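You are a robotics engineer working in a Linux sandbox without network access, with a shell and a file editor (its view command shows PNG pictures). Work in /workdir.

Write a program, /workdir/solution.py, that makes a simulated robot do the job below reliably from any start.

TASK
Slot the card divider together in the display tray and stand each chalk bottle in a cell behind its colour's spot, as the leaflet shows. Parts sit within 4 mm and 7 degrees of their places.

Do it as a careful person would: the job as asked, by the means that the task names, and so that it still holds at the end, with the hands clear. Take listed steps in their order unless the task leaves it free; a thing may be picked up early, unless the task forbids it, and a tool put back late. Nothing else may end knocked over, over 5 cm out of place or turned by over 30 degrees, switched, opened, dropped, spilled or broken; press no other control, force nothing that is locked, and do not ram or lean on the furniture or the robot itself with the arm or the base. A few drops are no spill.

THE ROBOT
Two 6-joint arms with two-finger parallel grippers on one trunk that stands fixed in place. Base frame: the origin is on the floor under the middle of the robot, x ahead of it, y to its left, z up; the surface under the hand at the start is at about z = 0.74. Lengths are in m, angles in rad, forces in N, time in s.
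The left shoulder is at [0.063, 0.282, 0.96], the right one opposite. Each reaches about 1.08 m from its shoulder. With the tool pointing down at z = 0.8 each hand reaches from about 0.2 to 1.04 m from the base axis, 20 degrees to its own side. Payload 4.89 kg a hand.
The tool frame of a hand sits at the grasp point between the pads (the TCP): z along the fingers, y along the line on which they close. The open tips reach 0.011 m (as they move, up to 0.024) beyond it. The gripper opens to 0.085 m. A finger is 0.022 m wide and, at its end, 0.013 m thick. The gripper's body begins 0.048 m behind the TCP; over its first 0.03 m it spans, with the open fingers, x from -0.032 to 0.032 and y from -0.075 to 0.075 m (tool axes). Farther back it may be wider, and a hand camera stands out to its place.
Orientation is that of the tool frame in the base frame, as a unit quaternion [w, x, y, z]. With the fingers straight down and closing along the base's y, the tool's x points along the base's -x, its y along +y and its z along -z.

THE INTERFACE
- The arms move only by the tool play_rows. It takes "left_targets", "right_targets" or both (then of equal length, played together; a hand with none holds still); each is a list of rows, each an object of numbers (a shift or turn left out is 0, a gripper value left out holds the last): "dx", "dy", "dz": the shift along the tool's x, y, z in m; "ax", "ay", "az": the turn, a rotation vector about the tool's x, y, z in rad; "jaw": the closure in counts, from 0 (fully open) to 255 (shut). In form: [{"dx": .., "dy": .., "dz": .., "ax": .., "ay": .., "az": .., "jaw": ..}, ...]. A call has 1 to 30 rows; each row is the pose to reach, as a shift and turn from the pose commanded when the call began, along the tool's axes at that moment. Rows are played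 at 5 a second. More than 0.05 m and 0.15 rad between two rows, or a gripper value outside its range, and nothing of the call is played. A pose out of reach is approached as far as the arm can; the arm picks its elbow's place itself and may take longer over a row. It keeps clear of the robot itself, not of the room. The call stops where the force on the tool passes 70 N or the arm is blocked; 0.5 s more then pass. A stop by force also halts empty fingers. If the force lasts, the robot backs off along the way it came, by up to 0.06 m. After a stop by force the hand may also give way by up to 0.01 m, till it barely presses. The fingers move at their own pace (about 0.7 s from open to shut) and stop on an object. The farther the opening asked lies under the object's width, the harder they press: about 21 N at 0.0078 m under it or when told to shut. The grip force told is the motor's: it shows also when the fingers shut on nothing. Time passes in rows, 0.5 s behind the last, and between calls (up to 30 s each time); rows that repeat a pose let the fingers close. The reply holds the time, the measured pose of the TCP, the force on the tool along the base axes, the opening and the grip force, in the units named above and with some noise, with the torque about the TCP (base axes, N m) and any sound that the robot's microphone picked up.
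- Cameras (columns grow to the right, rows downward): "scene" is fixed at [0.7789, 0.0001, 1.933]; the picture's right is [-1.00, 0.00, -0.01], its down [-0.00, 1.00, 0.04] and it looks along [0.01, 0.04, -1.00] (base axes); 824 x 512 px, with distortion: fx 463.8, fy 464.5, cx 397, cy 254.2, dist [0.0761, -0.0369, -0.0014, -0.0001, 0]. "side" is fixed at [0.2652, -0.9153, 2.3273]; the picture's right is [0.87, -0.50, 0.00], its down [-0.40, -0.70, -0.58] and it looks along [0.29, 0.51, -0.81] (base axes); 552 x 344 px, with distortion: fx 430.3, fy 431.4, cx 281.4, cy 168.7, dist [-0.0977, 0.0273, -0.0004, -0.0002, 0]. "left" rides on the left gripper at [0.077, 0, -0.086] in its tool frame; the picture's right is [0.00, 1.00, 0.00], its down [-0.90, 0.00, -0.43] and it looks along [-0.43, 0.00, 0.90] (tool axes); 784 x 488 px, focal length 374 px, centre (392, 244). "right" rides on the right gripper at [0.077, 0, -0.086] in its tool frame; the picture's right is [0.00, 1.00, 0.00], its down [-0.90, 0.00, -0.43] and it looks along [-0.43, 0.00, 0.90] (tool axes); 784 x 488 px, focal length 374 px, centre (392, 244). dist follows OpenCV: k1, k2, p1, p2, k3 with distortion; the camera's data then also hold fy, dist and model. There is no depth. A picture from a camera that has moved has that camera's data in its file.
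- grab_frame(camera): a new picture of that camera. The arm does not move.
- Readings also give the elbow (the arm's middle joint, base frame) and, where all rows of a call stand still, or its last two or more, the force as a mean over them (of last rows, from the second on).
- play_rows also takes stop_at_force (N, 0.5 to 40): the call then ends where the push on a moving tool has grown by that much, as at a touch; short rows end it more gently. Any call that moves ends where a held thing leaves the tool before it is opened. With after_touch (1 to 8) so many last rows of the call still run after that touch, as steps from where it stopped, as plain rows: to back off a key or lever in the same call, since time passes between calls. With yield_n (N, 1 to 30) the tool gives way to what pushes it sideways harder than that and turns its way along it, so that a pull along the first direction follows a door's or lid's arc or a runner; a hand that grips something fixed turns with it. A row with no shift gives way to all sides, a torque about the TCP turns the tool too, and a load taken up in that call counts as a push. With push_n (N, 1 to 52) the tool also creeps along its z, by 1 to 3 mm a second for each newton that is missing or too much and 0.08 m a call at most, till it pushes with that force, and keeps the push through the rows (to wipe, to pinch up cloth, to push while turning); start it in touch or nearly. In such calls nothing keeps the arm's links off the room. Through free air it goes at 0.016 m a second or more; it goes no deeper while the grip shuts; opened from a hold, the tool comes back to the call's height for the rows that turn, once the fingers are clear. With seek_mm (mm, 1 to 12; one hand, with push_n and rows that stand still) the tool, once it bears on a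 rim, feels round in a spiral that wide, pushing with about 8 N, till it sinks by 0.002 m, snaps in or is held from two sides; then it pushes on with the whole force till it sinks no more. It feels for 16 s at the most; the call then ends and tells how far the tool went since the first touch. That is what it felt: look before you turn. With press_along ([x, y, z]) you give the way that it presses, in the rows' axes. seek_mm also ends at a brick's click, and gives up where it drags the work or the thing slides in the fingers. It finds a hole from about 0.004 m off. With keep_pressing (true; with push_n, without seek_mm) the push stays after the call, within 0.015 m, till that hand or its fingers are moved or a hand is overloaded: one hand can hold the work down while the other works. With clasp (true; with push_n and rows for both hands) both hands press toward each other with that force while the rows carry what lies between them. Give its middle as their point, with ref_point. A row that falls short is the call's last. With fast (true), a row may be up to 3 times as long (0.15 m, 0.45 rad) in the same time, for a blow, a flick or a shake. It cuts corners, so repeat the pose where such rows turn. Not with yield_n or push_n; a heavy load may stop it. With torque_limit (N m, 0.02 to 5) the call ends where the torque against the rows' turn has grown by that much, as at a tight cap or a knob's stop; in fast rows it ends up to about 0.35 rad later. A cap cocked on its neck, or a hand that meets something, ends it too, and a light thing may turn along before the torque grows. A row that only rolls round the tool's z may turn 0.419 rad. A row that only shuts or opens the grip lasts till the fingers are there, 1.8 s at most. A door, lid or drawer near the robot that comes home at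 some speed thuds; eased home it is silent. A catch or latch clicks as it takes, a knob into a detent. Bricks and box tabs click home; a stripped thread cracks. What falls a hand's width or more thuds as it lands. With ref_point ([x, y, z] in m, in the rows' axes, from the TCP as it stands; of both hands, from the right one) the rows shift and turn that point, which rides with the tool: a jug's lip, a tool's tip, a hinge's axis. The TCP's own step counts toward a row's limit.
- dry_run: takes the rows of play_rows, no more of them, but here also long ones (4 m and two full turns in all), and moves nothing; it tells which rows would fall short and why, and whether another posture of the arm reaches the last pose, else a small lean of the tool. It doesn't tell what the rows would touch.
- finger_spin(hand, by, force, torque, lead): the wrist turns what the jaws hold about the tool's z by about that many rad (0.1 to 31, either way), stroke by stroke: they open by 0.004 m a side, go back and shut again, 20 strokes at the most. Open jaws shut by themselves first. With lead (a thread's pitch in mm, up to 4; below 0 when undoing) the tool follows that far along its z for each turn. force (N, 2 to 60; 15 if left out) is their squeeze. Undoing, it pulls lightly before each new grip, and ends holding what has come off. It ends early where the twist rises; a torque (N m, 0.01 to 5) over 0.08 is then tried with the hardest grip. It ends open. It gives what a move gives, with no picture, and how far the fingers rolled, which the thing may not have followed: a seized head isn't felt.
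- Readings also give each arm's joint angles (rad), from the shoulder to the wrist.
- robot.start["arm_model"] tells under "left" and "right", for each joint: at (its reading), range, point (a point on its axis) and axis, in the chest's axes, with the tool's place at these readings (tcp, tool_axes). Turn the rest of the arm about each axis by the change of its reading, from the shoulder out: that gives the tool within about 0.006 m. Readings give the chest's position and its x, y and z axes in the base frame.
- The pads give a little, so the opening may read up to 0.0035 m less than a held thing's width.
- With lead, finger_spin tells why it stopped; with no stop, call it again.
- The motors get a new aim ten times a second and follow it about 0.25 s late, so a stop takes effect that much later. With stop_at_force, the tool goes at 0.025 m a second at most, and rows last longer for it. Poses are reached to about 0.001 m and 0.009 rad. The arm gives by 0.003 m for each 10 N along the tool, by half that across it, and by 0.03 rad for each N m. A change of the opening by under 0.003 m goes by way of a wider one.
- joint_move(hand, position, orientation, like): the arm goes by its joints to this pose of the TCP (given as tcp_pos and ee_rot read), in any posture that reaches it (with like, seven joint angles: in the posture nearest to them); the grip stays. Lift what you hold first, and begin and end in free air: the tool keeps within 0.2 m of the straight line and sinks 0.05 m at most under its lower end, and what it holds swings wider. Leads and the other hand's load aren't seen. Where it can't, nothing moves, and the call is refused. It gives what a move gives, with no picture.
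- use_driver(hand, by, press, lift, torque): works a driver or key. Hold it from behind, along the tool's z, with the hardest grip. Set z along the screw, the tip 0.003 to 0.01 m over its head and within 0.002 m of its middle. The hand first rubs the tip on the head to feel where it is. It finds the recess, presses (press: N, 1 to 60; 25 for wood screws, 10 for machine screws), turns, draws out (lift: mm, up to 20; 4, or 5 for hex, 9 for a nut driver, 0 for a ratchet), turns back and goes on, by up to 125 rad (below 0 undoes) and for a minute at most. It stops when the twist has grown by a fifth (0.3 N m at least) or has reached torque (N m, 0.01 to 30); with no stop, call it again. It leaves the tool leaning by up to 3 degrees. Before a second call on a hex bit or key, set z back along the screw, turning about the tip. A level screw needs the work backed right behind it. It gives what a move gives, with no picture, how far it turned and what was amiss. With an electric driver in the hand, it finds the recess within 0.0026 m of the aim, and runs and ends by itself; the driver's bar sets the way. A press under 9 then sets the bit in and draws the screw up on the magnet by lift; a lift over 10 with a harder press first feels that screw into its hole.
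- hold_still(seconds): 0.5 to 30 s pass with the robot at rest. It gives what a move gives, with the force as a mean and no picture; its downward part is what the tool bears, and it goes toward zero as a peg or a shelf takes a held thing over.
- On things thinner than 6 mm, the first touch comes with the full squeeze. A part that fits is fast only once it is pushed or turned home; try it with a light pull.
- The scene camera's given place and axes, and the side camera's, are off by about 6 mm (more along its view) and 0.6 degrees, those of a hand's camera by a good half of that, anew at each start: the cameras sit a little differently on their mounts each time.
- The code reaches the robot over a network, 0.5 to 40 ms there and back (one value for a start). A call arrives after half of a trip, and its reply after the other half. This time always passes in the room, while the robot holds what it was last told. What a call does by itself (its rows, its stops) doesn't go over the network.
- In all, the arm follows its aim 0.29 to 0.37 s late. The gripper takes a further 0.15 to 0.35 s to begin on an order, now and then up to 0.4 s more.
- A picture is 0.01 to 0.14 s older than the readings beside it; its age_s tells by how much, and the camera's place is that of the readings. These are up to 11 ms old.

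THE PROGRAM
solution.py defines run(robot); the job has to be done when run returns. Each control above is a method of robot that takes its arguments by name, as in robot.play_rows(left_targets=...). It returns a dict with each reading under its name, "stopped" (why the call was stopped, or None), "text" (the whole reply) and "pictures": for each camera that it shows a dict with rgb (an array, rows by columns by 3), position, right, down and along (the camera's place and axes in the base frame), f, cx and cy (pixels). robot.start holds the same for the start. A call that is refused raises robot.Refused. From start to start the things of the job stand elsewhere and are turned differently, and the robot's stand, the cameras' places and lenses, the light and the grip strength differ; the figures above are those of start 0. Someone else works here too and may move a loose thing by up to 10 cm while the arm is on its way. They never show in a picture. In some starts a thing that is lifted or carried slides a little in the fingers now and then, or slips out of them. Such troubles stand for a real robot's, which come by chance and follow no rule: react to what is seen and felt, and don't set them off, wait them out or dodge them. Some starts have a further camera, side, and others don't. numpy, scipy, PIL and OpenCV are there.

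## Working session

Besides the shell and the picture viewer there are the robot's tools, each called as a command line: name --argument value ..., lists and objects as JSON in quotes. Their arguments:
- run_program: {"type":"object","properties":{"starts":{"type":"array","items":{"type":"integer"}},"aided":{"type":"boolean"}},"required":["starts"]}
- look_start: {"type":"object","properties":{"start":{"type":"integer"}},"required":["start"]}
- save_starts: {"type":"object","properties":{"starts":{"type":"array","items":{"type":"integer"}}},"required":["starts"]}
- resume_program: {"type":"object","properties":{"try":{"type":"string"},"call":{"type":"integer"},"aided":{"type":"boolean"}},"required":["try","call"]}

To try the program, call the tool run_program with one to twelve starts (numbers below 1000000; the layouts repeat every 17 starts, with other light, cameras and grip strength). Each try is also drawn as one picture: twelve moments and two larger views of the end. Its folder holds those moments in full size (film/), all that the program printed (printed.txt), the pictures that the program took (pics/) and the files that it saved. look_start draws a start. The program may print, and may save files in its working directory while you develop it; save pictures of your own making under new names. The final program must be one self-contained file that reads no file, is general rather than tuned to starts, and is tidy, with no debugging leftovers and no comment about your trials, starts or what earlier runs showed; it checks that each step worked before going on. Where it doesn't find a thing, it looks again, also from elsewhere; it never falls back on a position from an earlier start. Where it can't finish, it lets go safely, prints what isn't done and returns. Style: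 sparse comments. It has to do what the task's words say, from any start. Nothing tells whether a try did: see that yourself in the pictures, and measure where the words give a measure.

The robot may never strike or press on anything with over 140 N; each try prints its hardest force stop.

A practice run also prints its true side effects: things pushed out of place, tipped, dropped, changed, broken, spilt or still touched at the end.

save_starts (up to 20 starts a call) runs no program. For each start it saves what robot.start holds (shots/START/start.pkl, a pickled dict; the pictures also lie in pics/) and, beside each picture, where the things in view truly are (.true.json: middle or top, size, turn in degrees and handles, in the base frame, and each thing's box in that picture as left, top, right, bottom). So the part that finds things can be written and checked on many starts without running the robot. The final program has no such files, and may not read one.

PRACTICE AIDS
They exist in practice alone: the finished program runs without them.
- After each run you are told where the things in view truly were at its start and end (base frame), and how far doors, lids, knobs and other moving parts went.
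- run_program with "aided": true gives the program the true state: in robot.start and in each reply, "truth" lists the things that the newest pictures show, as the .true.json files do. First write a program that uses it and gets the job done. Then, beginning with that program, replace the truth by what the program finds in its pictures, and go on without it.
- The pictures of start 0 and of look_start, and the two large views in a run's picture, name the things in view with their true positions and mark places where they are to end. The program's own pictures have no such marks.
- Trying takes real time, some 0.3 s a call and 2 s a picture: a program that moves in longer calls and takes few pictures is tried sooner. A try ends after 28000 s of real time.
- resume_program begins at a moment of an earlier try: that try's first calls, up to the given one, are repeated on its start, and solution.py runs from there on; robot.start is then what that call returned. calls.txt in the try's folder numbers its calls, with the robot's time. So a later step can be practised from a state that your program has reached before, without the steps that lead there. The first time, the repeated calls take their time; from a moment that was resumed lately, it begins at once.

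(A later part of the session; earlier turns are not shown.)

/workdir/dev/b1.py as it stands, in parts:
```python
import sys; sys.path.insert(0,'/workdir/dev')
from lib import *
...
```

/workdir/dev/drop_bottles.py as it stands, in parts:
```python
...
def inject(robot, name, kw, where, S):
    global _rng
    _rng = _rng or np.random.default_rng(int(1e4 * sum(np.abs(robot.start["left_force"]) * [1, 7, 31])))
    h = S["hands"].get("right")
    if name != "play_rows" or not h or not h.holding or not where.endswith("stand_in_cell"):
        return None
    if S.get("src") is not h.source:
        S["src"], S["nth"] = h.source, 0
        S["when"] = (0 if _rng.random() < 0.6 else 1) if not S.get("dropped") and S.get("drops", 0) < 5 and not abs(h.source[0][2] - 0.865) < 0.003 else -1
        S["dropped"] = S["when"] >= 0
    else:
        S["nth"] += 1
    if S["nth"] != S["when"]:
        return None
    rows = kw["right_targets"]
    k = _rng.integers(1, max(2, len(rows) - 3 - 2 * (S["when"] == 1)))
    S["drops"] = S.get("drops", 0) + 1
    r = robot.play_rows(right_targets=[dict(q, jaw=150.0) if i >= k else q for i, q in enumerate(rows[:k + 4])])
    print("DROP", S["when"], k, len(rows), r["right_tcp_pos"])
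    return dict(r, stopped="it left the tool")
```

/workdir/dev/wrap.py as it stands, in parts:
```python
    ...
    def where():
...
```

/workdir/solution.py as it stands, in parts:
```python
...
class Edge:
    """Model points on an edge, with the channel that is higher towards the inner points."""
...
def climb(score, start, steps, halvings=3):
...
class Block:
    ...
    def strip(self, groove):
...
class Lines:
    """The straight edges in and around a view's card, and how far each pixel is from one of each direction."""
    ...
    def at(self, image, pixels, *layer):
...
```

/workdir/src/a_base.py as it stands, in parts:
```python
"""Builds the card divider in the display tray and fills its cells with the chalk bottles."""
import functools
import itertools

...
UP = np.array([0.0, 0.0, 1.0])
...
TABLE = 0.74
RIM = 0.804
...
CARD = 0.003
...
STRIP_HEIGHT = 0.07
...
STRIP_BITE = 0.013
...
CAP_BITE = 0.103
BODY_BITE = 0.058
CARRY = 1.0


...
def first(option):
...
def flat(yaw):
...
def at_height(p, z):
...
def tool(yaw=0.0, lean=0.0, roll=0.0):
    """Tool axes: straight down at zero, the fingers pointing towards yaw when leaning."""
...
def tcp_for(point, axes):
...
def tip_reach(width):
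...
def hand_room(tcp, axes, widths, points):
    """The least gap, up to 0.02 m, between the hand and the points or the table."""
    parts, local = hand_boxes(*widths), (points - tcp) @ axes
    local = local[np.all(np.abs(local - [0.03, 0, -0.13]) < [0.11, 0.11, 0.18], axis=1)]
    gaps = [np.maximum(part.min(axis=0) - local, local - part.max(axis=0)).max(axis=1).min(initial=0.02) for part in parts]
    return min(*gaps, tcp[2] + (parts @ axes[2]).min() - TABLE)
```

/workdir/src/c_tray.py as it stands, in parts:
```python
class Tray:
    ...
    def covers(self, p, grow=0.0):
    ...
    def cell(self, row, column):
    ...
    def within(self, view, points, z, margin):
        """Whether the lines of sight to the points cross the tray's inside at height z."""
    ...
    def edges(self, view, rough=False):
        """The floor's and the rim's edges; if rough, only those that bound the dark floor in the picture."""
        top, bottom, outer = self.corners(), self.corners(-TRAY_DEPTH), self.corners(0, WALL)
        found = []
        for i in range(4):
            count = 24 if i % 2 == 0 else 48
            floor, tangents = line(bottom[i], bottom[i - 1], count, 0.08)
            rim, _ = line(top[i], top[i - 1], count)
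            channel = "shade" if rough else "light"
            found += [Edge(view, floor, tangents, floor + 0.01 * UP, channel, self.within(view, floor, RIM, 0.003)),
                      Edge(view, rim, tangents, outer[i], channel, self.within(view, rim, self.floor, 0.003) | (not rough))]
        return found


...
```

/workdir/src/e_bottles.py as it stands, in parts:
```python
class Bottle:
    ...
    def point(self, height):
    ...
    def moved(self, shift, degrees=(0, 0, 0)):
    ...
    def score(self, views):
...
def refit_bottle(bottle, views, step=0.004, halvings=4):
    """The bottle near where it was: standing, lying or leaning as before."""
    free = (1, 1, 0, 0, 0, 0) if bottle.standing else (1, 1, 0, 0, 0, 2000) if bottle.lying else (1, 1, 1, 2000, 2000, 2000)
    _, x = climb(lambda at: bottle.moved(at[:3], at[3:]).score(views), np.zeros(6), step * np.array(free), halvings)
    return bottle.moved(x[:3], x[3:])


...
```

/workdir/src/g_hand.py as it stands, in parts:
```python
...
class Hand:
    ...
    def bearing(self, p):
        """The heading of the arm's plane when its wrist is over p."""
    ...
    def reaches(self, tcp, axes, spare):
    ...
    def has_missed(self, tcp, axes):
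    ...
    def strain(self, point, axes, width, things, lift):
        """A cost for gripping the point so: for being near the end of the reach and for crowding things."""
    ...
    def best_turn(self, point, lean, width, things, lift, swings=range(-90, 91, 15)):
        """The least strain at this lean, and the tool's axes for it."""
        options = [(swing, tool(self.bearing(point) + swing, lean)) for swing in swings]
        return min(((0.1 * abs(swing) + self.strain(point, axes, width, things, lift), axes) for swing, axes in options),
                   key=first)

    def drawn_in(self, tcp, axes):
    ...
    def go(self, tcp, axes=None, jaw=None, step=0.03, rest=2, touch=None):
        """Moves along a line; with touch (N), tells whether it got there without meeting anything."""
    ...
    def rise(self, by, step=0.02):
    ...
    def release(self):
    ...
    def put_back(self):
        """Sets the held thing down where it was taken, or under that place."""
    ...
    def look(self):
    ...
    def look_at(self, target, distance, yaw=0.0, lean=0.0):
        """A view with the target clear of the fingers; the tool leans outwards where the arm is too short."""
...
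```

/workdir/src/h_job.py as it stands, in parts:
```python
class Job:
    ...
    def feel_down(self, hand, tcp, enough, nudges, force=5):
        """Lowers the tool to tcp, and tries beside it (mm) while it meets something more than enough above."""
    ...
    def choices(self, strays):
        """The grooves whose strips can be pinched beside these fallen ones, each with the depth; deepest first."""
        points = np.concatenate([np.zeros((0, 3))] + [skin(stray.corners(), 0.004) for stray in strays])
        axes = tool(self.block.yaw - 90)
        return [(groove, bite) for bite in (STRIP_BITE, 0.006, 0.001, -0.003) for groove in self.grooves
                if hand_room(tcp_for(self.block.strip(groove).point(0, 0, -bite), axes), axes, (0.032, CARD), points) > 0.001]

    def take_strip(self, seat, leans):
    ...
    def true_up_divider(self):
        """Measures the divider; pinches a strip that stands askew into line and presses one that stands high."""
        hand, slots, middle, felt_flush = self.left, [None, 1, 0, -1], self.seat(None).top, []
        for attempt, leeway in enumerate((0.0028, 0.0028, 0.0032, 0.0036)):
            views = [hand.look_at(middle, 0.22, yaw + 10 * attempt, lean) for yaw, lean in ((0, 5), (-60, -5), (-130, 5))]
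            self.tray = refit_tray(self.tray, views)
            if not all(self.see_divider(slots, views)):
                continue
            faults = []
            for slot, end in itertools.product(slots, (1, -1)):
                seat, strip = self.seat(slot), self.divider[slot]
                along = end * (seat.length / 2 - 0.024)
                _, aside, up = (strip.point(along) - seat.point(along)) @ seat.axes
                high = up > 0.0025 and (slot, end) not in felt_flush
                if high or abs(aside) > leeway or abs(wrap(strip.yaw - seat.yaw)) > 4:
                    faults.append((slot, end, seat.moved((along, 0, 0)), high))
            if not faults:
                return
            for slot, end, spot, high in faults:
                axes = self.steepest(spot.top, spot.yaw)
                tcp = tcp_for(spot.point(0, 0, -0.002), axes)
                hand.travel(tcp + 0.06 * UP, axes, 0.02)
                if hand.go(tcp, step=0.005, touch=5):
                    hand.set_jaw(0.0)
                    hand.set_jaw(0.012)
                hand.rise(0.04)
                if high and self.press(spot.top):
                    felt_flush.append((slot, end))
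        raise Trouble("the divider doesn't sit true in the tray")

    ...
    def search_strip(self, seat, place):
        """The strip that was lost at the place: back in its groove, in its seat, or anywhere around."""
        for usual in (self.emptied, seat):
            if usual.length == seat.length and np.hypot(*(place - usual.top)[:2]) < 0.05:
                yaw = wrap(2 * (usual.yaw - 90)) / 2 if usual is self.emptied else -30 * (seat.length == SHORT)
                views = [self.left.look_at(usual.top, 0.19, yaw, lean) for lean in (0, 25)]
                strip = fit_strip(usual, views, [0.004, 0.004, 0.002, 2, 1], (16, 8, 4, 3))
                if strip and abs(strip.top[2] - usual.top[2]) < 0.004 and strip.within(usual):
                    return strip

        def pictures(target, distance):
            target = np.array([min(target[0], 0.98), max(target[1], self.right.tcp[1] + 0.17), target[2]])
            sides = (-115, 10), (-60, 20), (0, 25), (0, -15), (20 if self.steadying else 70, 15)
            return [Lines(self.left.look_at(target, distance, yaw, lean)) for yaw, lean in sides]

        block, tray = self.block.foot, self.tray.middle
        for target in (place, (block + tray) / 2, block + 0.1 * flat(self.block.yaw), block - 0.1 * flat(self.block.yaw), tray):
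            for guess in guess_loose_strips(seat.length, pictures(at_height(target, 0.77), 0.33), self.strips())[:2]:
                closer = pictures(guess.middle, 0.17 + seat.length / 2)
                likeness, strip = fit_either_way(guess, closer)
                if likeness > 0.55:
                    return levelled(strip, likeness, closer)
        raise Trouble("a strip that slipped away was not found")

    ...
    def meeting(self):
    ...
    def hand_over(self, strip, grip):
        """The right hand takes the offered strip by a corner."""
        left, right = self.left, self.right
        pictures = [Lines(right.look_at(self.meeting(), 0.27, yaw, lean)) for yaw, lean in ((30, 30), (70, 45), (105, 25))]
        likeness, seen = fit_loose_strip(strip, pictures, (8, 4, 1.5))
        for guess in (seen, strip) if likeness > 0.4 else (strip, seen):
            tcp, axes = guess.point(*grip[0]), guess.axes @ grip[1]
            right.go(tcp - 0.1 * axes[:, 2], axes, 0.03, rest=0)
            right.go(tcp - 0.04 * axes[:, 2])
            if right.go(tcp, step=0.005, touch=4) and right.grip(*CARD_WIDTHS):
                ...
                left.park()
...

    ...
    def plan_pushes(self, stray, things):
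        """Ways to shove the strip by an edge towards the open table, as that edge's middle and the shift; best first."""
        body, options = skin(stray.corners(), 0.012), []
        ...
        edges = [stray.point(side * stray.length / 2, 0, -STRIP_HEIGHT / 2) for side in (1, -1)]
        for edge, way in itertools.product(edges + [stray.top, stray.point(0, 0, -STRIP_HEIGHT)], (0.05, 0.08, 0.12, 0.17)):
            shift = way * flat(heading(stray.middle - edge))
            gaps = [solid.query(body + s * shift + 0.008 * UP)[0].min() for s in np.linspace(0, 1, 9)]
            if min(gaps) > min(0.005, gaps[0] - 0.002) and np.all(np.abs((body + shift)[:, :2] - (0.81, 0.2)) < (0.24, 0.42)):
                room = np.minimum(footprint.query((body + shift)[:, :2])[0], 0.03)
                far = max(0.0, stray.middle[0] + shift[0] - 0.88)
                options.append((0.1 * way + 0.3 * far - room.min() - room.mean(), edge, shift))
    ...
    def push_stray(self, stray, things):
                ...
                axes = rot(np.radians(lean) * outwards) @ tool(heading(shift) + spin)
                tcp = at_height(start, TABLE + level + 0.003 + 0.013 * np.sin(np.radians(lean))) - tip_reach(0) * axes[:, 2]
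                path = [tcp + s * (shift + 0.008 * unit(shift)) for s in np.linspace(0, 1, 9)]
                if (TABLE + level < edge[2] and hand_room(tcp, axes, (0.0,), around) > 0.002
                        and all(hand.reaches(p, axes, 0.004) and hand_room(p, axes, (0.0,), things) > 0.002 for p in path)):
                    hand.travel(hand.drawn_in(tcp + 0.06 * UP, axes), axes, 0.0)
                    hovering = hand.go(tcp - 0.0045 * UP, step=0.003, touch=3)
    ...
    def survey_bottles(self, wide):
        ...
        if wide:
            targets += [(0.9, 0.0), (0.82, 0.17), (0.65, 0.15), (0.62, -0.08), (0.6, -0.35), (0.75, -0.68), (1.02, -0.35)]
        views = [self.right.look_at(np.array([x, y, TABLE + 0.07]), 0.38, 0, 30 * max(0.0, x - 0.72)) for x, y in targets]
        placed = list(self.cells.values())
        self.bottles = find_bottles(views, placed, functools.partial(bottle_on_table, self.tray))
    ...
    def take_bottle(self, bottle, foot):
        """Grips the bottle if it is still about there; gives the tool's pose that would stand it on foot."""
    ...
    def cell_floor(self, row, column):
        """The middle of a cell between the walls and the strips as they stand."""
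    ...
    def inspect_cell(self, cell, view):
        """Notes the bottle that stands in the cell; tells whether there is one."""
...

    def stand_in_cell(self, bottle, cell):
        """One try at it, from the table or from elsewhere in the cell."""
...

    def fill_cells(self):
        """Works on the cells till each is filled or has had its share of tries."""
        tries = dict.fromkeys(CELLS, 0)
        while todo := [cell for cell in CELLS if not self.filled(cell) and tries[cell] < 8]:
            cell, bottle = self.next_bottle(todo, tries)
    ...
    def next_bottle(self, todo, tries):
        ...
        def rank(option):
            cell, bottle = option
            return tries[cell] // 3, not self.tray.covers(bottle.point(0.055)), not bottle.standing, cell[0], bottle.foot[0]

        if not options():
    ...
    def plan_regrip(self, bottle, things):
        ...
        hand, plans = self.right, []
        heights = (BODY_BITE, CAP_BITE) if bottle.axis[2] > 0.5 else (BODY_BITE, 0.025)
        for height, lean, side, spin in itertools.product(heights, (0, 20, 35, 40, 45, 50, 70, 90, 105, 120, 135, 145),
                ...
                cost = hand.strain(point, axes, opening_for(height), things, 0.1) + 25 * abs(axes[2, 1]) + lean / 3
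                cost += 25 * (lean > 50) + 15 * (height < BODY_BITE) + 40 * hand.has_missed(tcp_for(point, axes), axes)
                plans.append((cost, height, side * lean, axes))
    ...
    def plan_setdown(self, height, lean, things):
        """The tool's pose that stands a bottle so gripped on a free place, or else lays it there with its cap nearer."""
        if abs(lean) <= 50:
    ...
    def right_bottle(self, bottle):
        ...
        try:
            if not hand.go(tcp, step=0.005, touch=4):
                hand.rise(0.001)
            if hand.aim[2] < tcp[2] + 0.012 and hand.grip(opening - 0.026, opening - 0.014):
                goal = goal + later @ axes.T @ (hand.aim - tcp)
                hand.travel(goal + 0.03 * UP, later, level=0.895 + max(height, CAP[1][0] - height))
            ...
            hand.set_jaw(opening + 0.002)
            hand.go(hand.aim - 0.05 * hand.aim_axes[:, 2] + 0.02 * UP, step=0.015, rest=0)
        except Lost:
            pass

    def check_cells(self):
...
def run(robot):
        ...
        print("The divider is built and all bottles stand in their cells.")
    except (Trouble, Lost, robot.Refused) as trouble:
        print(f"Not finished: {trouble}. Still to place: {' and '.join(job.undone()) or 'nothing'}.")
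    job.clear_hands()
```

```bash
cd /workdir; cat > /tmp/e5.py <<'EOF'
import sys; sys.path.insert(0,'/workdir/dev'); from sub import sub
sub('src/a_base.py','''    gaps = [np.maximum(part.min(axis=0) - local, local - part.max(axis=0)).max(axis=1).min(initial=0.02) for part in parts]
''','''    gaps = [np.maximum(low - local, local - high).max(axis=1).min(initial=0.02)
            for low, high in zip(parts.min(axis=1), parts.max(axis=1))]
''')
sub('src/c_tray.py','''            found += [Edge(view, floor, tangents, floor + 0.01 * UP, channel, self.within(view, floor, RIM, 0.003)),
                      Edge(view, rim, tangents, outer[i], channel, self.within(view, rim, self.floor, 0.003) | (not rough))]
''','''            over_floor = self.within(view, rim, self.floor, 0.003)
            found += [Edge(view, floor, tangents, floor + 0.01 * UP, channel, self.within(view, floor, RIM, 0.003)),
                      Edge(view, rim, tangents, outer[i], channel, over_floor | (not rough))]
''')
sub('src/e_bottles.py','''    free = (1, 1, 0, 0, 0, 0) if bottle.standing else (1, 1, 0, 0, 0, 2000) if bottle.lying else (1, 1, 1, 2000, 2000, 2000)
    _, x = climb(lambda at: bottle.moved(at[:3], at[3:]).score(views), np.zeros(6), step * np.array(free), halvings)
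''','''    leaning = not bottle.standing and not bottle.lying
    steps = step * np.array([1, 1, 1, 2000, 2000, 2000]) * [1, 1, leaning, leaning, leaning, not bottle.standing]
    _, x = climb(lambda at: bottle.moved(at[:3], at[3:]).score(views), np.zeros(6), steps, halvings)
''')
sub('src/g_hand.py','''        options = [(swing, tool(self.bearing(point) + swing, lean)) for swing in swings]
        return min(((0.1 * abs(swing) + self.strain(point, axes, width, things, lift), axes) for swing, axes in options),
                   key=first)
''','''        def option(swing):
            axes = tool(self.bearing(point) + swing, lean)
            return 0.1 * abs(swing) + self.strain(point, axes, width, things, lift), axes

        return min(map(option, swings), key=first)
''')
H='src/h_job.py'
sub(H,'''        return [(groove, bite) for bite in (STRIP_BITE, 0.006, 0.001, -0.003) for groove in self.grooves
                if hand_room(tcp_for(self.block.strip(groove).point(0, 0, -bite), axes), axes, (0.032, CARD), points) > 0.001]
''','''        tcps = {(groove, bite): tcp_for(self.block.strip(groove).point(0, 0, -bite), axes)
                for bite in (STRIP_BITE, 0.006, 0.001, -0.003) for groove in self.grooves}
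        return [choice for choice, tcp in tcps.items() if hand_room(tcp, axes, (0.032, CARD), points) > 0.001]
''')
sub(H,'''            views = [hand.look_at(middle, 0.22, yaw + 10 * attempt, lean) for yaw, lean in ((0, 5), (-60, -5), (-130, 5))]
''','''            sides = (0, 5), (-60, -5), (-130, 5)
            views = [hand.look_at(middle, 0.22, yaw + 10 * attempt, lean) for yaw, lean in sides]
''')
sub(H,'''        block, tray = self.block.foot, self.tray.middle
        for target in (place, (block + tray) / 2, block + 0.1 * flat(self.block.yaw), block - 0.1 * flat(self.block.yaw), tray):
''','''        block, tray, along = self.block.foot, self.tray.middle, 0.1 * flat(self.block.yaw)
        for target in (place, (block + tray) / 2, block + along, block - along, tray):
''')
sub(H,'''        pictures = [Lines(right.look_at(self.meeting(), 0.27, yaw, lean)) for yaw, lean in ((30, 30), (70, 45), (105, 25))]
''','''        sides = (30, 30), (70, 45), (105, 25)
        pictures = [Lines(right.look_at(self.meeting(), 0.27, yaw, lean)) for yaw, lean in sides]
''')
sub(H,'''"""Ways to shove the strip by an edge towards the open table, as that edge's middle and the shift; best first."""''','''"""Ways to shove the strip to the open table, each as the middle of an edge and the shift; best first."""''')
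sub(H,'''        for edge, way in itertools.product(edges + [stray.top, stray.point(0, 0, -STRIP_HEIGHT)], (0.05, 0.08, 0.12, 0.17)):
''','''        edges += [stray.top, stray.point(0, 0, -STRIP_HEIGHT)]
        for edge, way in itertools.product(edges, (0.05, 0.08, 0.12, 0.17)):
''')
sub(H,'''            if min(gaps) > min(0.005, gaps[0] - 0.002) and np.all(np.abs((body + shift)[:, :2] - (0.81, 0.2)) < (0.24, 0.42)):
                room = np.minimum(footprint.query((body + shift)[:, :2])[0], 0.03)
''','''            end = (body + shift)[:, :2]
            if min(gaps) > min(0.005, gaps[0] - 0.002) and np.all(np.abs(end - (0.81, 0.2)) < (0.24, 0.42)):
                room = np.minimum(footprint.query(end)[0], 0.03)
''')
sub(H,'''                tcp = at_height(start, TABLE + level + 0.003 + 0.013 * np.sin(np.radians(lean))) - tip_reach(0) * axes[:, 2]
''','''                tip = at_height(start, TABLE + level + 0.003 + 0.013 * np.sin(np.radians(lean)))
                tcp = tip - tip_reach(0) * axes[:, 2]
''')
sub(H,'''                if (TABLE + level < edge[2] and hand_room(tcp, axes, (0.0,), around) > 0.002
                        and all(hand.reaches(p, axes, 0.004) and hand_room(p, axes, (0.0,), things) > 0.002 for p in path)):
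''','''                clear = (hand.reaches(p, axes, 0.004) and hand_room(p, axes, (0.0,), things) > 0.002 for p in path)
                if TABLE + level < edge[2] and hand_room(tcp, axes, (0.0,), around) > 0.002 and all(clear):
''')
sub(H,'''            targets += [(0.9, 0.0), (0.82, 0.17), (0.65, 0.15), (0.62, -0.08), (0.6, -0.35), (0.75, -0.68), (1.02, -0.35)]
        views = [self.right.look_at(np.array([x, y, TABLE + 0.07]), 0.38, 0, 30 * max(0.0, x - 0.72)) for x, y in targets]
''','''            targets += [(0.9, 0), (0.82, 0.17), (0.65, 0.15), (0.62, -0.08), (0.6, -0.35), (0.75, -0.68), (1.02, -0.35)]
        views = [self.right.look_at(np.array([x, y, TABLE + 0.07]), 0.38, 0, 30 * max(0.0, x - 0.72))
                 for x, y in targets]
''')
sub(H,'''            return tries[cell] // 3, not self.tray.covers(bottle.point(0.055)), not bottle.standing, cell[0], bottle.foot[0]
''','''            in_tray = self.tray.covers(bottle.point(0.055))
            return tries[cell] // 3, not in_tray, not bottle.standing, cell[0], bottle.foot[0]
''')
sub(H,'''"""The tool's pose that stands a bottle so gripped on a free place, or else lays it there with its cap nearer."""''','''"""The tool's pose that stands a bottle so gripped on a free place, or else lays it there."""''')
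sub(H,'tries[cell] < 8','tries[cell] < 10')
s=open('/workdir/'+H).read()
a=s.index('    def stand_in_cell('); b=s.index('    def fill_cells(')
s=s[:a]+'''    def carry_bottle(self, bottle, tcp, axes):
        """Lowers the held bottle to the tool's pose and lets go; if it won't go in, sets it back."""
        hand = self.right
        if bottle in self.bottles:
            self.bottles.remove(bottle)
            hand.rise(CARRY - hand.aim[2], 0.025)
            hand.go(hand.drawn_in(at_height(tcp, CARRY), axes), axes)
            hand.go(tcp + 0.1 * UP)
        else:
            hand.go(tcp + 0.005 * UP, axes, step=0.002)
        nudges = [(0, 0)] + [r * flat(yaw)[:2] for r in (2.5, 5) for yaw in (0, 180, 90, 270)]
        if not self.feel_down(hand, tcp - 0.005 * UP, 0.035, nudges, 4):
            hand.put_back()
            return False
        hand.release()
        hand.rise(0.04)
        hand.go(hand.drawn_in(tcp + 0.075 * UP, axes), jaw=0.06)
        return True

    def stand_in_cell(self, bottle, cell):
        """One try at it, from the table or from elsewhere in the cell."""
        hand, foot = self.right, self.cell_floor(*cell)
        with contextlib.suppress(Lost):
            pose = self.take_bottle(bottle, foot)
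            if pose and self.carry_bottle(bottle, *pose) and self.inspect_cell(cell, hand.look()):
                return
        self.bottles = []
        self.inspect_cell(cell, hand.look_at(foot + 0.1 * UP, 0.18))

'''+s[b:]
s=s.replace('''        try:
            if not hand.go(tcp, step=0.005, touch=4):
                hand.rise(0.001)
''','''        with contextlib.suppress(Lost):
            if not hand.go(tcp, step=0.005, touch=4):
                hand.rise(0.001)
''').replace('''step=0.015, rest=0)
        except Lost:
            pass
''','''step=0.015, rest=0)
''').replace('''    except (Trouble, Lost, robot.Refused) as trouble:
''','''    except Exception as trouble:
''').replace('(BODY_BITE, 0.025)','(BODY_BITE, HEEL_BITE)').replace('15 * (height < BODY_BITE)','15 * (height == HEEL_BITE)')
s=s.replace('''                cost += 25 * (lean > 50) + 15 * (height == HEEL_BITE) + 40 * hand.has_missed(tcp_for(point, axes), axes)
''','''                cost += 25 * (lean > 50) + 15 * (height == HEEL_BITE)
                cost += 40 * hand.has_missed(tcp_for(point, axes), axes)
''')
open('/workdir/'+H,'w').write(s)
sub('src/a_base.py','import functools\n','import contextlib\nimport functools\n')
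sub('src/a_base.py','BODY_BITE = 0.058\n','BODY_BITE = 0.058\nHEEL_BITE = 0.025\n')
sub('dev/drop4.py','not where.endswith("stand_in_cell")','not where.endswith("carry_bottle")')
sub('dev/drop_bottles.py','not where.endswith("stand_in_cell")','not where.endswith("carry_bottle")')
EOF
python3 /tmp/e5.py; ./build.sh; awk 'length>120{print FILENAME":"FNR": "$0}' solution.py; wc -l solution.py; tail -12 solution.py
```

```text
1817 solution.py
                self.inspect_cell((row, column), view)
        return all(map(self.filled, CELLS))


def run(robot):
    job = Job(robot)
    try:
        job.do()
        print("The divider is built and all bottles stand in their cells.")
    except Exception as trouble:
        print(f"Not finished: {trouble}. Still to place: {' and '.join(job.undone()) or 'nothing'}.")
    job.clear_hands()
```

run_program --starts '[100,101,102,103,104,105,106,107,108,109,110,111]' --aided false

```text
start 100: the program ran to its end; ended at 588 s after 271 calls; force stops 0; side effects: none; picture: runs/032_start100/film.png
truly, at the start (base frame, m): long divider strip middle [0.789, 0.154, 0.783], turned -119.0 degrees; short divider strip middle [0.645, 0.236, 0.783], turned -119.0 degrees; short divider strip middle [0.693, 0.209, 0.783], turned -119.0 degrees; short divider strip middle [0.741, 0.181, 0.783], turned -119.0 degrees; red chalk bottle middle [0.788, -0.55, 0.795], turned 157.0 degrees; red chalk bottle middle [0.696, -0.542, 0.795], turned -30.0 degrees; yellow chalk bottle middle [0.622, -0.338, 0.795], turned -109.0 degrees; yellow chalk bottle middle [0.92, -0.477, 0.795], turned -105.0 degrees; blue chalk bottle middle [0.76, -0.357, 0.795], turned 58.0 degrees; blue chalk bottle middle [0.733,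 -0.464, 0.795], turned 101.0 degrees; green chalk bottle middle [0.836, -0.359, 0.795], turned -157.0 degrees; green chalk bottle middle [0.629, -0.439, 0.795], turned -27.0 degrees; display tray middle [0.74, -0.15, 0.775], turned -90.0 degrees; grooved block middle [0.717, 0.195, 0.752], turned -119.0 degrees
truly, at the end (base frame, m): long divider strip middle [0.739, -0.149, 0.785], turned -90.0 degrees; short divider strip middle [0.739, -0.097, 0.785], turned 0.0 degrees; short divider strip middle [0.739, -0.149, 0.785], turned 0.0 degrees; short divider strip middle [0.74, -0.202, 0.785], turned -3.0 degrees; red chalk bottle middle [0.713, -0.069, 0.805], turned -165.0 degrees; red chalk bottle middle [0.765, -0.069, 0.805], turned -6.0 degrees; yellow chalk bottle middle [0.766, -0.125, 0.805], turned -91.0 degrees; yellow chalk bottle middle [0.713, -0.123, 0.805], turned -49.0 degrees; blue chalk bottle middle [0.712, -0.175, 0.805], turned 73.0 degrees; blue chalk bottle middle [0.766, -0.178, 0.805], turned 155.0 degrees; green chalk bottle middle [0.713, -0.23, 0.805], turned -147.0 degrees; green chalk bottle middle [0.767, -0.23, 0.805], turned -8.0 degrees; grooved block middle [0.717, 0.195, 0.752], turned -119.0 degrees; display tray middle [0.74, -0.149, 0.775], turned -90.0 degrees
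The divider is built and all bottles stand in their cells.

start 101: the program ran to its end; ended at 882 s after 387 calls; force stops 0; side effects: none; picture: runs/032_start101/film.png
truly, at the start (base frame, m): long divider strip middle [0.899, 0.194, 0.783], turned -68.0 degrees; short divider strip middle [0.746, 0.133, 0.783], turned -68.0 degrees; short divider strip middle [0.797, 0.153, 0.783], turned -68.0 degrees; short divider strip middle [0.848, 0.173, 0.783], turned -68.0 degrees; red chalk bottle middle [0.743, -0.529, 0.795], turned 159.0 degrees; red chalk bottle middle [0.661, -0.52, 0.795], turned 14.0 degrees; yellow chalk bottle middle [0.655, -0.333, 0.795], turned 27.0 degrees; yellow chalk bottle middle [0.878, -0.447, 0.795], turned -149.0 degrees; blue chalk bottle middle [0.743, -0.307, 0.795], turned 119.0 degrees; blue chalk bottle middle [0.733, -0.416, 0.795], turned 90.0 degrees; green chalk bottle middle [0.905, -0.302, 0.795], turned 167.0 degrees; green chalk bottle middle [0.636, -0.43, 0.795], turned -36.0 degrees; display tray middle [0.74, -0.1, 0.775], turned -90.0 degrees; grooved block middle [0.823, 0.163, 0.752], turned -68.0 degrees
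truly, at the end (base frame, m): long divider strip middle [0.74, -0.099, 0.785], turned -90.0 degrees; short divider strip middle [0.739, -0.046, 0.785], turned 0.0 degrees; short divider strip middle [0.74, -0.152, 0.785], turned 0.0 degrees; short divider strip middle [0.74, -0.099, 0.785], turned 0.0 degrees; red chalk bottle middle [0.712, -0.02, 0.805], turned -159.0 degrees; red chalk bottle middle [0.765, -0.021, 0.805], turned 90.0 degrees; yellow chalk bottle middle [0.766, -0.072, 0.805], turned 46.0 degrees; yellow chalk bottle middle [0.713, -0.073, 0.805], turned -91.0 degrees; blue chalk bottle middle [0.713, -0.127, 0.805], turned 134.0 degrees; blue chalk bottle middle [0.766, -0.126, 0.805], turned 144.0 degrees; green chalk bottle middle [0.713, -0.177, 0.805], turned -153.0 degrees; green chalk bottle middle [0.767, -0.179, 0.805], turned -18.0 degrees
The divider is built and all bottles stand in their cells.

start 102: the program ran to its end; ended at 717 s after 331 calls; force stops 0; side effects: none; picture: runs/032_start102/film.png
truly, at the start (base frame, m): long divider strip middle [0.95, 0.401, 0.783], turned -74.0 degrees; short divider strip middle [0.791, 0.357, 0.783], turned -74.0 degrees; short divider strip middle [0.844, 0.372, 0.783], turned -74.0 degrees; short divider strip middle [0.897, 0.387, 0.783], turned -74.0 degrees; red chalk bottle middle [0.751, -0.365, 0.795], turned 135.0 degrees; red chalk bottle middle [0.617, -0.384, 0.795], turned -5.0 degrees; yellow chalk bottle middle [0.646, -0.158, 0.795], turned -86.0 degrees; yellow chalk bottle middle [0.963, -0.206, 0.795], turned -125.0 degrees; blue chalk bottle middle [0.875, -0.09, 0.795], turned 41.0 degrees; blue chalk bottle middle [0.819, -0.276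, 0.795], turned 127.0 degrees; green chalk bottle middle [0.751, -0.159, 0.795], turned -50.0 degrees; green chalk bottle middle [0.66, -0.237, 0.795], turned -16.0 degrees; display tray middle [0.74, 0.05, 0.775], turned -90.0 degrees; grooved block middle [0.871, 0.379, 0.752], turned -74.0 degrees
truly, at the end (base frame, m): long divider strip middle [0.739, 0.05, 0.785], turned -90.0 degrees; short divider strip middle [0.739, 0.104, 0.785], turned 0.0 degrees; short divider strip middle [0.739, 0.05, 0.785], turned 0.0 degrees; short divider strip middle [0.739, -0.004, 0.785], turned 0.0 degrees; red chalk bottle middle [0.713, 0.131, 0.805], turned 173.0 degrees; red chalk bottle middle [0.766, 0.129, 0.805], turned 34.0 degrees; yellow chalk bottle middle [0.766, 0.077, 0.805], turned -58.0 degrees; yellow chalk bottle middle [0.712, 0.076, 0.805], turned -93.0 degrees; blue chalk bottle middle [0.712, 0.022, 0.805], turned 66.0 degrees; blue chalk bottle middle [0.767, 0.023, 0.805], turned 163.0 degrees; green chalk bottle middle [0.713, -0.029, 0.805], turned -42.0 degrees; green chalk bottle middle [0.766, -0.03, 0.805], turned -6.0 degrees; grooved block middle [0.865, 0.377, 0.752], turned -74.0 degrees
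The divider is built and all bottles stand in their cells.

start 103: the program ran to its end; ended at 595 s after 271 calls; force stops 0; side effects: none; picture: runs/032_start103/film.png
truly, at the start (base frame, m): long divider strip middle [0.804, 0.282, 0.783], turned -70.0 degrees; short divider strip middle [0.649, 0.226, 0.783], turned -70.0 degrees; short divider strip middle [0.701, 0.245, 0.783], turned -70.0 degrees; short divider strip middle [0.753, 0.264, 0.783], turned -70.0 degrees; red chalk bottle middle [0.805, -0.486, 0.795], turned 174.0 degrees; red chalk bottle middle [0.64, -0.518, 0.795], turned -18.0 degrees; yellow chalk bottle middle [0.638, -0.305, 0.795], turned -62.0 degrees; yellow chalk bottle middle [0.948, -0.377, 0.795], turned -119.0 degrees; blue chalk bottle middle [0.719, -0.317, 0.795], turned 34.0 degrees; blue chalk bottle middle [0.858, -0.416, 0.795], turned 78.0 degrees; green chalk bottle middle [0.901, -0.252, 0.795], turned 160.0 degrees; green chalk bottle middle [0.737, -0.398, 0.795], turned -14.0 degrees; grooved block middle [0.727, 0.254, 0.752], turned -70.0 degrees; display tray middle [0.74, -0.1, 0.775], turned -90.0 degrees
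truly, at the end (base frame, m): long divider strip middle [0.739, -0.101, 0.785], turned -90.0 degrees; short divider strip middle [0.74, -0.048, 0.785], turned 0.0 degrees; short divider strip middle [0.74, -0.1, 0.785], turned 0.0 degrees; short divider strip middle [0.74, -0.154, 0.785], turned 0.0 degrees; red chalk bottle middle [0.713, -0.021, 0.805], turned -149.0 degrees; red chalk bottle middle [0.765, -0.02, 0.805], turned 39.0 degrees; yellow chalk bottle middle [0.766, -0.075, 0.805], turned -44.0 degrees; yellow chalk bottle middle [0.712, -0.074, 0.805], turned -68.0 degrees; blue chalk bottle middle [0.764, -0.127, 0.805], turned 78.0 degrees; blue chalk bottle middle [0.713, -0.127, 0.805], turned 101.0 degrees; green chalk bottle middle [0.712, -0.179, 0.805], turned -164.0 degrees; green chalk bottle middle [0.766, -0.18, 0.805], turned 31.0 degrees; grooved block middle [0.727, 0.254, 0.752], turned -70.0 degrees
The divider is built and all bottles stand in their cells.

start 104: the program ran to its end; ended at 587 s after 270 calls; force stops 0; side effects: none; picture: runs/032_start104/film.png
truly, at the start (base frame, m): long divider strip middle [0.942, 0.278, 0.783], turned -107.0 degrees; short divider strip middle [0.784, 0.326, 0.783], turned -107.0 degrees; short divider strip middle [0.837, 0.31, 0.783], turned -107.0 degrees; short divider strip middle [0.889, 0.294, 0.783], turned -107.0 degrees; red chalk bottle middle [0.794, -0.386, 0.795], turned 148.0 degrees; red chalk bottle middle [0.678, -0.389, 0.795], turned -8.0 degrees; yellow chalk bottle middle [0.71, -0.222, 0.795], turned -87.0 degrees; yellow chalk bottle middle [0.883, -0.358, 0.795], turned -95.0 degrees; blue chalk bottle middle [0.79, -0.229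, 0.795], turned 46.0 degrees; blue chalk bottle middle [0.777, -0.309, 0.795], turned 93.0 degrees; green chalk bottle middle [0.922, -0.219, 0.795], turned -149.0 degrees; green chalk bottle middle [0.673, -0.304, 0.795], turned -15.0 degrees; grooved block middle [0.863, 0.302, 0.752], turned -107.0 degrees; display tray middle [0.79, 0.0, 0.775], turned -90.0 degrees
truly, at the end (base frame, m): long divider strip middle [0.79, 0.0, 0.785], turned 90.0 degrees; short divider strip middle [0.791, 0.054, 0.785], turned 0.0 degrees; short divider strip middle [0.79, 0.0, 0.785], turned 0.0 degrees; short divider strip middle [0.79, -0.053, 0.785], turned 0.0 degrees; red chalk bottle middle [0.763, 0.081, 0.805], turned -178.0 degrees; red chalk bottle middle [0.817, 0.079, 0.805], turned 27.0 degrees; yellow chalk bottle middle [0.816, 0.028, 0.805], turned -41.0 degrees; yellow chalk bottle middle [0.763, 0.026, 0.805], turned -51.0 degrees; blue chalk bottle middle [0.764, -0.027, 0.805], turned 61.0 degrees; blue chalk bottle middle [0.817, -0.028, 0.805], turned 143.0 degrees; green chalk bottle middle [0.764, -0.08, 0.805], turned -107.0 degrees; green chalk bottle middle [0.817, -0.081, 0.805], turned 1.0 degrees; grooved block middle [0.863, 0.302, 0.752], turned -107.0 degrees
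The divider is built and all bottles stand in their cells.

start 105: the program ran to its end; ended at 673 s after 314 calls; force stops 0; side effects: none; picture: runs/032_start105/film.png
truly, at the start (base frame, m): long divider strip middle [0.901, 0.226, 0.783], turned -98.0 degrees; short divider strip middle [0.738, 0.248, 0.783], turned -98.0 degrees; short divider strip middle [0.792, 0.24, 0.783], turned -98.0 degrees; short divider strip middle [0.847, 0.233, 0.783], turned -98.0 degrees; red chalk bottle middle [0.83, -0.496, 0.795], turned 123.0 degrees; red chalk bottle middle [0.725, -0.486, 0.795], turned 19.0 degrees; yellow chalk bottle middle [0.729, -0.328, 0.795], turned -81.0 degrees; yellow chalk bottle middle [0.962, -0.422, 0.795], turned -146.0 degrees; blue chalk bottle middle [0.912, -0.257, 0.795], turned -177.0 degrees; blue chalk bottle middle [0.8, -0.368, 0.795], turned 95.0 degrees; green chalk bottle middle [0.892, -0.335, 0.795], turned -159.0 degrees; green chalk bottle middle [0.73, -0.401, 0.795], turned -25.0 degrees; display tray middle [0.79, -0.1, 0.775], turned -90.0 degrees
truly, at the end (base frame, m): long divider strip middle [0.79, -0.101, 0.785], turned -90.0 degrees; short divider strip middle [0.79, -0.048, 0.785], turned 0.0 degrees; short divider strip middle [0.789, -0.101, 0.785], turned 0.0 degrees; short divider strip middle [0.79, -0.155, 0.785], turned 0.0 degrees; red chalk bottle middle [0.765, -0.023, 0.805], turned 164.0 degrees; red chalk bottle middle [0.816, -0.022, 0.805], turned 55.0 degrees; yellow chalk bottle middle [0.817, -0.076, 0.805], turned -32.0 degrees; yellow chalk bottle middle [0.763, -0.074, 0.805], turned -91.0 degrees; blue chalk bottle middle [0.765, -0.128, 0.805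], turned -137.0 degrees; blue chalk bottle middle [0.817, -0.129, 0.805], turned 143.0 degrees; green chalk bottle middle [0.763, -0.181, 0.805], turned -148.0 degrees; green chalk bottle middle [0.816, -0.18, 0.805], turned -8.0 degrees; grooved block middle [0.82, 0.237, 0.752], turned -98.0 degrees
The divider is built and all bottles stand in their cells.

start 106: the program ran to its end; ended at 710 s after 332 calls; force stops 0; side effects: none; picture: runs/032_start106/film.png
truly, at the start (base frame, m): long divider strip middle [0.869, 0.179, 0.783], turned -104.0 degrees; short divider strip middle [0.709, 0.219, 0.783], turned -104.0 degrees; short divider strip middle [0.762, 0.205, 0.783], turned -104.0 degrees; short divider strip middle [0.816, 0.192, 0.783], turned -104.0 degrees; red chalk bottle middle [0.827, -0.586, 0.795], turned 133.0 degrees; red chalk bottle middle [0.719, -0.582, 0.795], turned 10.0 degrees; yellow chalk bottle middle [0.658, -0.359, 0.795], turned -52.0 degrees; yellow chalk bottle middle [0.868, -0.497, 0.795], turned -105.0 degrees; blue chalk bottle middle [0.735, -0.385, 0.795], turned 75.0 degrees; blue chalk bottle middle [0.777, -0.474, 0.795], turned 90.0 degrees; green chalk bottle middle [0.923, -0.313, 0.795], turned 93.0 degrees; green chalk bottle middle [0.638, -0.445, 0.795], turned -147.0 degrees; display tray middle [0.74, -0.15, 0.775], turned -90.0 degrees; grooved block middle [0.789, 0.199, 0.752], turned -104.0 degrees
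truly, at the end (base frame, m): long divider strip middle [0.739, -0.152, 0.785], turned -90.0 degrees; short divider strip middle [0.74, -0.098, 0.785], turned 0.0 degrees; short divider strip middle [0.74, -0.152, 0.785], turned 0.0 degrees; short divider strip middle [0.739, -0.205, 0.785], turned 0.0 degrees; red chalk bottle middle [0.711, -0.071, 0.805], turned 173.0 degrees; red chalk bottle middle [0.766, -0.071, 0.805], turned 81.0 degrees; yellow chalk bottle middle [0.766, -0.125, 0.805], turned -33.0 degrees; yellow chalk bottle middle [0.712, -0.126, 0.805], turned -47.0 degrees; blue chalk bottle middle [0.766, -0.178, 0.805], turned 122.0 degrees; blue chalk bottle middle [0.711, -0.178, 0.805], turned 114.0 degrees; green chalk bottle middle [0.712, -0.23, 0.805], turned 100.0 degrees; green chalk bottle middle [0.765, -0.23, 0.805], turned -126.0 degrees; grooved block middle [0.789, 0.199, 0.752], turned -104.0 degrees; display tray middle [0.74, -0.151, 0.775], turned -90.0 degrees
The divider is built and all bottles stand in their cells.

start 107: the program ran to its end; ended at 627 s after 293 calls; force stops 0; side effects: none; picture: runs/032_start107/film.png
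truly, at the start (base frame, m): long divider strip middle [0.937, 0.11, 0.783], turned -97.0 degrees; short divider strip middle [0.774, 0.13, 0.783], turned -97.0 degrees; short divider strip middle [0.828, 0.124, 0.783], turned -97.0 degrees; short divider strip middle [0.883, 0.117, 0.783], turned -97.0 degrees; red chalk bottle middle [0.801, -0.5, 0.795], turned 147.0 degrees; red chalk bottle middle [0.633, -0.527, 0.795], turned 25.0 degrees; yellow chalk bottle middle [0.621, -0.296, 0.795], turned -64.0 degrees; yellow chalk bottle middle [0.908, -0.302, 0.795], turned -72.0 degrees; blue chalk bottle middle [0.718, -0.301, 0.795], turned 44.0 degrees; blue chalk bottle middle [0.804, -0.402, 0.795], turned 77.0 degrees; green chalk bottle middle [0.821, -0.299, 0.795], turned -143.0 degrees; green chalk bottle middle [0.665, -0.387, 0.795], turned -29.0 degrees; display tray middle [0.74, -0.1, 0.775], turned -90.0 degrees; grooved block middle [0.856, 0.12, 0.752], turned -97.0 degrees
truly, at the end (base frame, m): long divider strip middle [0.74, -0.101, 0.785], turned -90.0 degrees; short divider strip middle [0.74, -0.048, 0.785], turned 0.0 degrees; short divider strip middle [0.739, -0.101, 0.785], turned 0.0 degrees; short divider strip middle [0.74, -0.154, 0.785], turned 0.0 degrees; red chalk bottle middle [0.712, -0.022, 0.805], turned -172.0 degrees; red chalk bottle middle [0.766, -0.022, 0.805], turned 53.0 degrees; yellow chalk bottle middle [0.765, -0.076, 0.805], turned -46.0 degrees; yellow chalk bottle middle [0.711, -0.074, 0.805], turned -23.0 degrees; blue chalk bottle middle [0.766, -0.128, 0.805], turned 88.0 degrees; blue chalk bottle middle [0.713, -0.128, 0.805], turned 100.0 degrees; green chalk bottle middle [0.713, -0.181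, 0.805], turned -103.0 degrees; green chalk bottle middle [0.767, -0.18, 0.805], turned -11.0 degrees
The divider is built and all bottles stand in their cells.

start 108: the program ran to its end; ended at 702 s after 319 calls; force stops 0; side effects: none; picture: runs/032_start108/film.png
truly, at the start (base frame, m): long divider strip middle [0.917, 0.31, 0.783], turned -107.0 degrees; short divider strip middle [0.76, 0.359, 0.783], turned -107.0 degrees; short divider strip middle [0.812, 0.343, 0.783], turned -107.0 degrees; short divider strip middle [0.865, 0.326, 0.783], turned -107.0 degrees; red chalk bottle middle [0.8, -0.398, 0.795], turned 134.0 degrees; red chalk bottle middle [0.68, -0.439, 0.795], turned 35.0 degrees; yellow chalk bottle middle [0.646, -0.224, 0.795], turned -104.0 degrees; yellow chalk bottle middle [0.846, -0.319, 0.795], turned -121.0 degrees; blue chalk bottle middle [0.747, -0.201, 0.795], turned 65.0 degrees; blue chalk bottle middle [0.736, -0.289, 0.795], turned 98.0 degrees; green chalk bottle middle [0.862, -0.211, 0.795], turned 169.0 degrees; green chalk bottle middle [0.652, -0.359, 0.795], turned -21.0 degrees; grooved block middle [0.838, 0.335, 0.752], turned -107.0 degrees; display tray middle [0.74, 0.0, 0.775], turned -90.0 degrees
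truly, at the end (base frame, m): long divider strip middle [0.739, -0.001, 0.785], turned -90.0 degrees; short divider strip middle [0.739, 0.052, 0.785], turned 0.0 degrees; short divider strip middle [0.739, -0.001, 0.785], turned 0.0 degrees; short divider strip middle [0.74, -0.054, 0.785], turned 0.0 degrees; red chalk bottle middle [0.713, 0.078, 0.805], turned 166.0 degrees; red chalk bottle middle [0.767, 0.079, 0.805], turned 90.0 degrees; yellow chalk bottle middle [0.765, 0.027, 0.805], turned -87.0 degrees; yellow chalk bottle middle [0.712, 0.026, 0.805], turned -77.0 degrees; blue chalk bottle middle [0.713, -0.027, 0.805], turned 82.0 degrees; blue chalk bottle middle [0.767, -0.029, 0.805], turned 148.0 degrees; green chalk bottle middle [0.713, -0.08, 0.805], turned 169.0 degrees; green chalk bottle middle [0.768, -0.08, 0.805], turned 2.0 degrees; grooved block middle [0.838, 0.335, 0.752], turned -107.0 degrees
The divider is built and all bottles stand in their cells.

start 109: the program ran to its end; ended at 731 s after 333 calls; force stops 0; side effects: none; picture: runs/032_start109/film.png
truly, at the start (base frame, m): long divider strip middle [0.9, 0.14, 0.783], turned -108.0 degrees; short divider strip middle [0.743, 0.191, 0.783], turned -108.0 degrees; short divider strip middle [0.796, 0.174, 0.783], turned -108.0 degrees; short divider strip middle [0.848, 0.157, 0.783], turned -108.0 degrees; red chalk bottle middle [0.844, -0.527, 0.795], turned 142.0 degrees; red chalk bottle middle [0.662, -0.485, 0.795], turned 9.0 degrees; yellow chalk bottle middle [0.643, -0.336, 0.795], turned -95.0 degrees; yellow chalk bottle middle [0.843, -0.4, 0.795], turned -56.0 degrees; blue chalk bottle middle [0.735, -0.319, 0.795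], turned 34.0 degrees; blue chalk bottle middle [0.741, -0.4, 0.795], turned 82.0 degrees; green chalk bottle middle [0.908, -0.287, 0.795], turned 41.0 degrees; green chalk bottle middle [0.66, -0.41, 0.795], turned -43.0 degrees; grooved block middle [0.822, 0.165, 0.752], turned -108.0 degrees; display tray middle [0.74, -0.1, 0.775], turned -90.0 degrees
truly, at the end (base frame, m): long divider strip middle [0.74, -0.101, 0.785], turned -90.0 degrees; short divider strip middle [0.74, -0.048, 0.785], turned 0.0 degrees; short divider strip middle [0.74, -0.1, 0.785], turned 0.0 degrees; short divider strip middle [0.74, -0.154, 0.785], turned 0.0 degrees; red chalk bottle middle [0.712, -0.02, 0.805], turned -171.0 degrees; red chalk bottle middle [0.765, -0.021, 0.805], turned 62.0 degrees; yellow chalk bottle middle [0.766, -0.074, 0.805], turned -74.0 degrees; yellow chalk bottle middle [0.711, -0.073, 0.805], turned 2.0 degrees; blue chalk bottle middle [0.767, -0.127, 0.805], turned 79.0 degrees; blue chalk bottle middle [0.713, -0.126, 0.805], turned 104.0 degrees; green chalk bottle middle [0.713, -0.181, 0.805], turned 50.0 degrees; green chalk bottle middle [0.766, -0.179, 0.805], turned -17.0 degrees
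The divider is built and all bottles stand in their cells.

start 110: the program ran to its end; ended at 613 s after 273 calls; force stops 0; side effects: none; picture: runs/032_start110/film.png
truly, at the start (base frame, m): long divider strip middle [0.919, 0.151, 0.783], turned -79.0 degrees; short divider strip middle [0.757, 0.12, 0.783], turned -79.0 degrees; short divider strip middle [0.811, 0.13, 0.783], turned -79.0 degrees; short divider strip middle [0.865, 0.141, 0.783], turned -79.0 degrees; red chalk bottle middle [0.886, -0.536, 0.795], turned 128.0 degrees; red chalk bottle middle [0.756, -0.512, 0.795], turned 19.0 degrees; yellow chalk bottle middle [0.717, -0.308, 0.795], turned -107.0 degrees; yellow chalk bottle middle [1.064, -0.362, 0.795], turned -81.0 degrees; blue chalk bottle middle [0.812, -0.33, 0.795], turned -79.0 degrees; blue chalk bottle middle [0.889, -0.444, 0.795], turned 69.0 degrees; green chalk bottle middle [0.971, -0.318, 0.795], turned -163.0 degrees; green chalk bottle middle [0.775, -0.41, 0.795], turned -69.0 degrees
truly, at the end (base frame, m): long divider strip middle [0.838, -0.101, 0.785], turned -90.0 degrees; short divider strip middle [0.839, -0.047, 0.785], turned 0.0 degrees; short divider strip middle [0.839, -0.101, 0.785], turned 0.0 degrees; short divider strip middle [0.838, -0.154, 0.785], turned 0.0 degrees; red chalk bottle middle [0.812, -0.02, 0.805], turned 165.0 degrees; red chalk bottle middle [0.865, -0.023, 0.805], turned 40.0 degrees; yellow chalk bottle middle [0.865, -0.076, 0.805], turned -91.0 degrees; yellow chalk bottle middle [0.812, -0.073, 0.805], turned -77.0 degrees; blue chalk bottle middle [0.864, -0.126, 0.805], turned -35.0 degrees; blue chalk bottle middle [0.812,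 -0.127, 0.805], turned 91.0 degrees; green chalk bottle middle [0.811, -0.18, 0.805], turned -153.0 degrees; green chalk bottle middle [0.864, -0.178, 0.805], turned -51.0 degrees
The divider is built and all bottles stand in their cells.

start 111: the program ran to its end; ended at 620 s after 277 calls; force stops 0; side effects: none; picture: runs/032_start111/film.png
truly, at the start (base frame, m): long divider strip middle [0.995, 0.373, 0.783], turned -110.0 degrees; short divider strip middle [0.84, 0.428, 0.783], turned -110.0 degrees; short divider strip middle [0.892, 0.409, 0.783], turned -110.0 degrees; short divider strip middle [0.943, 0.391, 0.783], turned -110.0 degrees; red chalk bottle middle [0.883, -0.351, 0.795], turned -11.0 degrees; red chalk bottle middle [0.721, -0.35, 0.795], turned 21.0 degrees; yellow chalk bottle middle [0.759, -0.128, 0.795], turned -105.0 degrees; yellow chalk bottle middle [0.964, -0.28, 0.795], turned -116.0 degrees; blue chalk bottle middle [0.838, -0.15, 0.795], turned 37.0 degrees; blue chalk bottle middle [0.856, -0.26, 0.795], turned 111.0 degrees; green chalk bottle middle [0.988, -0.117, 0.795], turned -146.0 degrees; green chalk bottle middle [0.746, -0.267, 0.795], turned -78.0 degrees; display tray middle [0.84, 0.05, 0.775], turned -90.0 degrees
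truly, at the end (base frame, m): long divider strip middle [0.839, 0.048, 0.785], turned 90.0 degrees; short divider strip middle [0.839, 0.101, 0.785], turned 0.0 degrees; short divider strip middle [0.839, 0.049, 0.785], turned 0.0 degrees; short divider strip middle [0.84, -0.005, 0.785], turned 0.0 degrees; red chalk bottle middle [0.813, 0.129, 0.805], turned 22.0 degrees; red chalk bottle middle [0.866, 0.129, 0.805], turned 53.0 degrees; yellow chalk bottle middle [0.866, 0.075, 0.805], turned -64.0 degrees; yellow chalk bottle middle [0.813, 0.076, 0.805], turned -77.0 degrees; blue chalk bottle middle [0.865, 0.022, 0.805], turned 62.0 degrees; blue chalk bottle middle [0.812, 0.021, 0.805], turned 130.0 degrees; green chalk bottle middle [0.813, -0.032, 0.805], turned -153.0 degrees; green chalk bottle middle [0.865, -0.032, 0.805], turned -62.0 degrees; grooved block middle [0.922, 0.4, 0.752], turned -111.0 degrees
The divider is built and all bottles stand in their cells.
```

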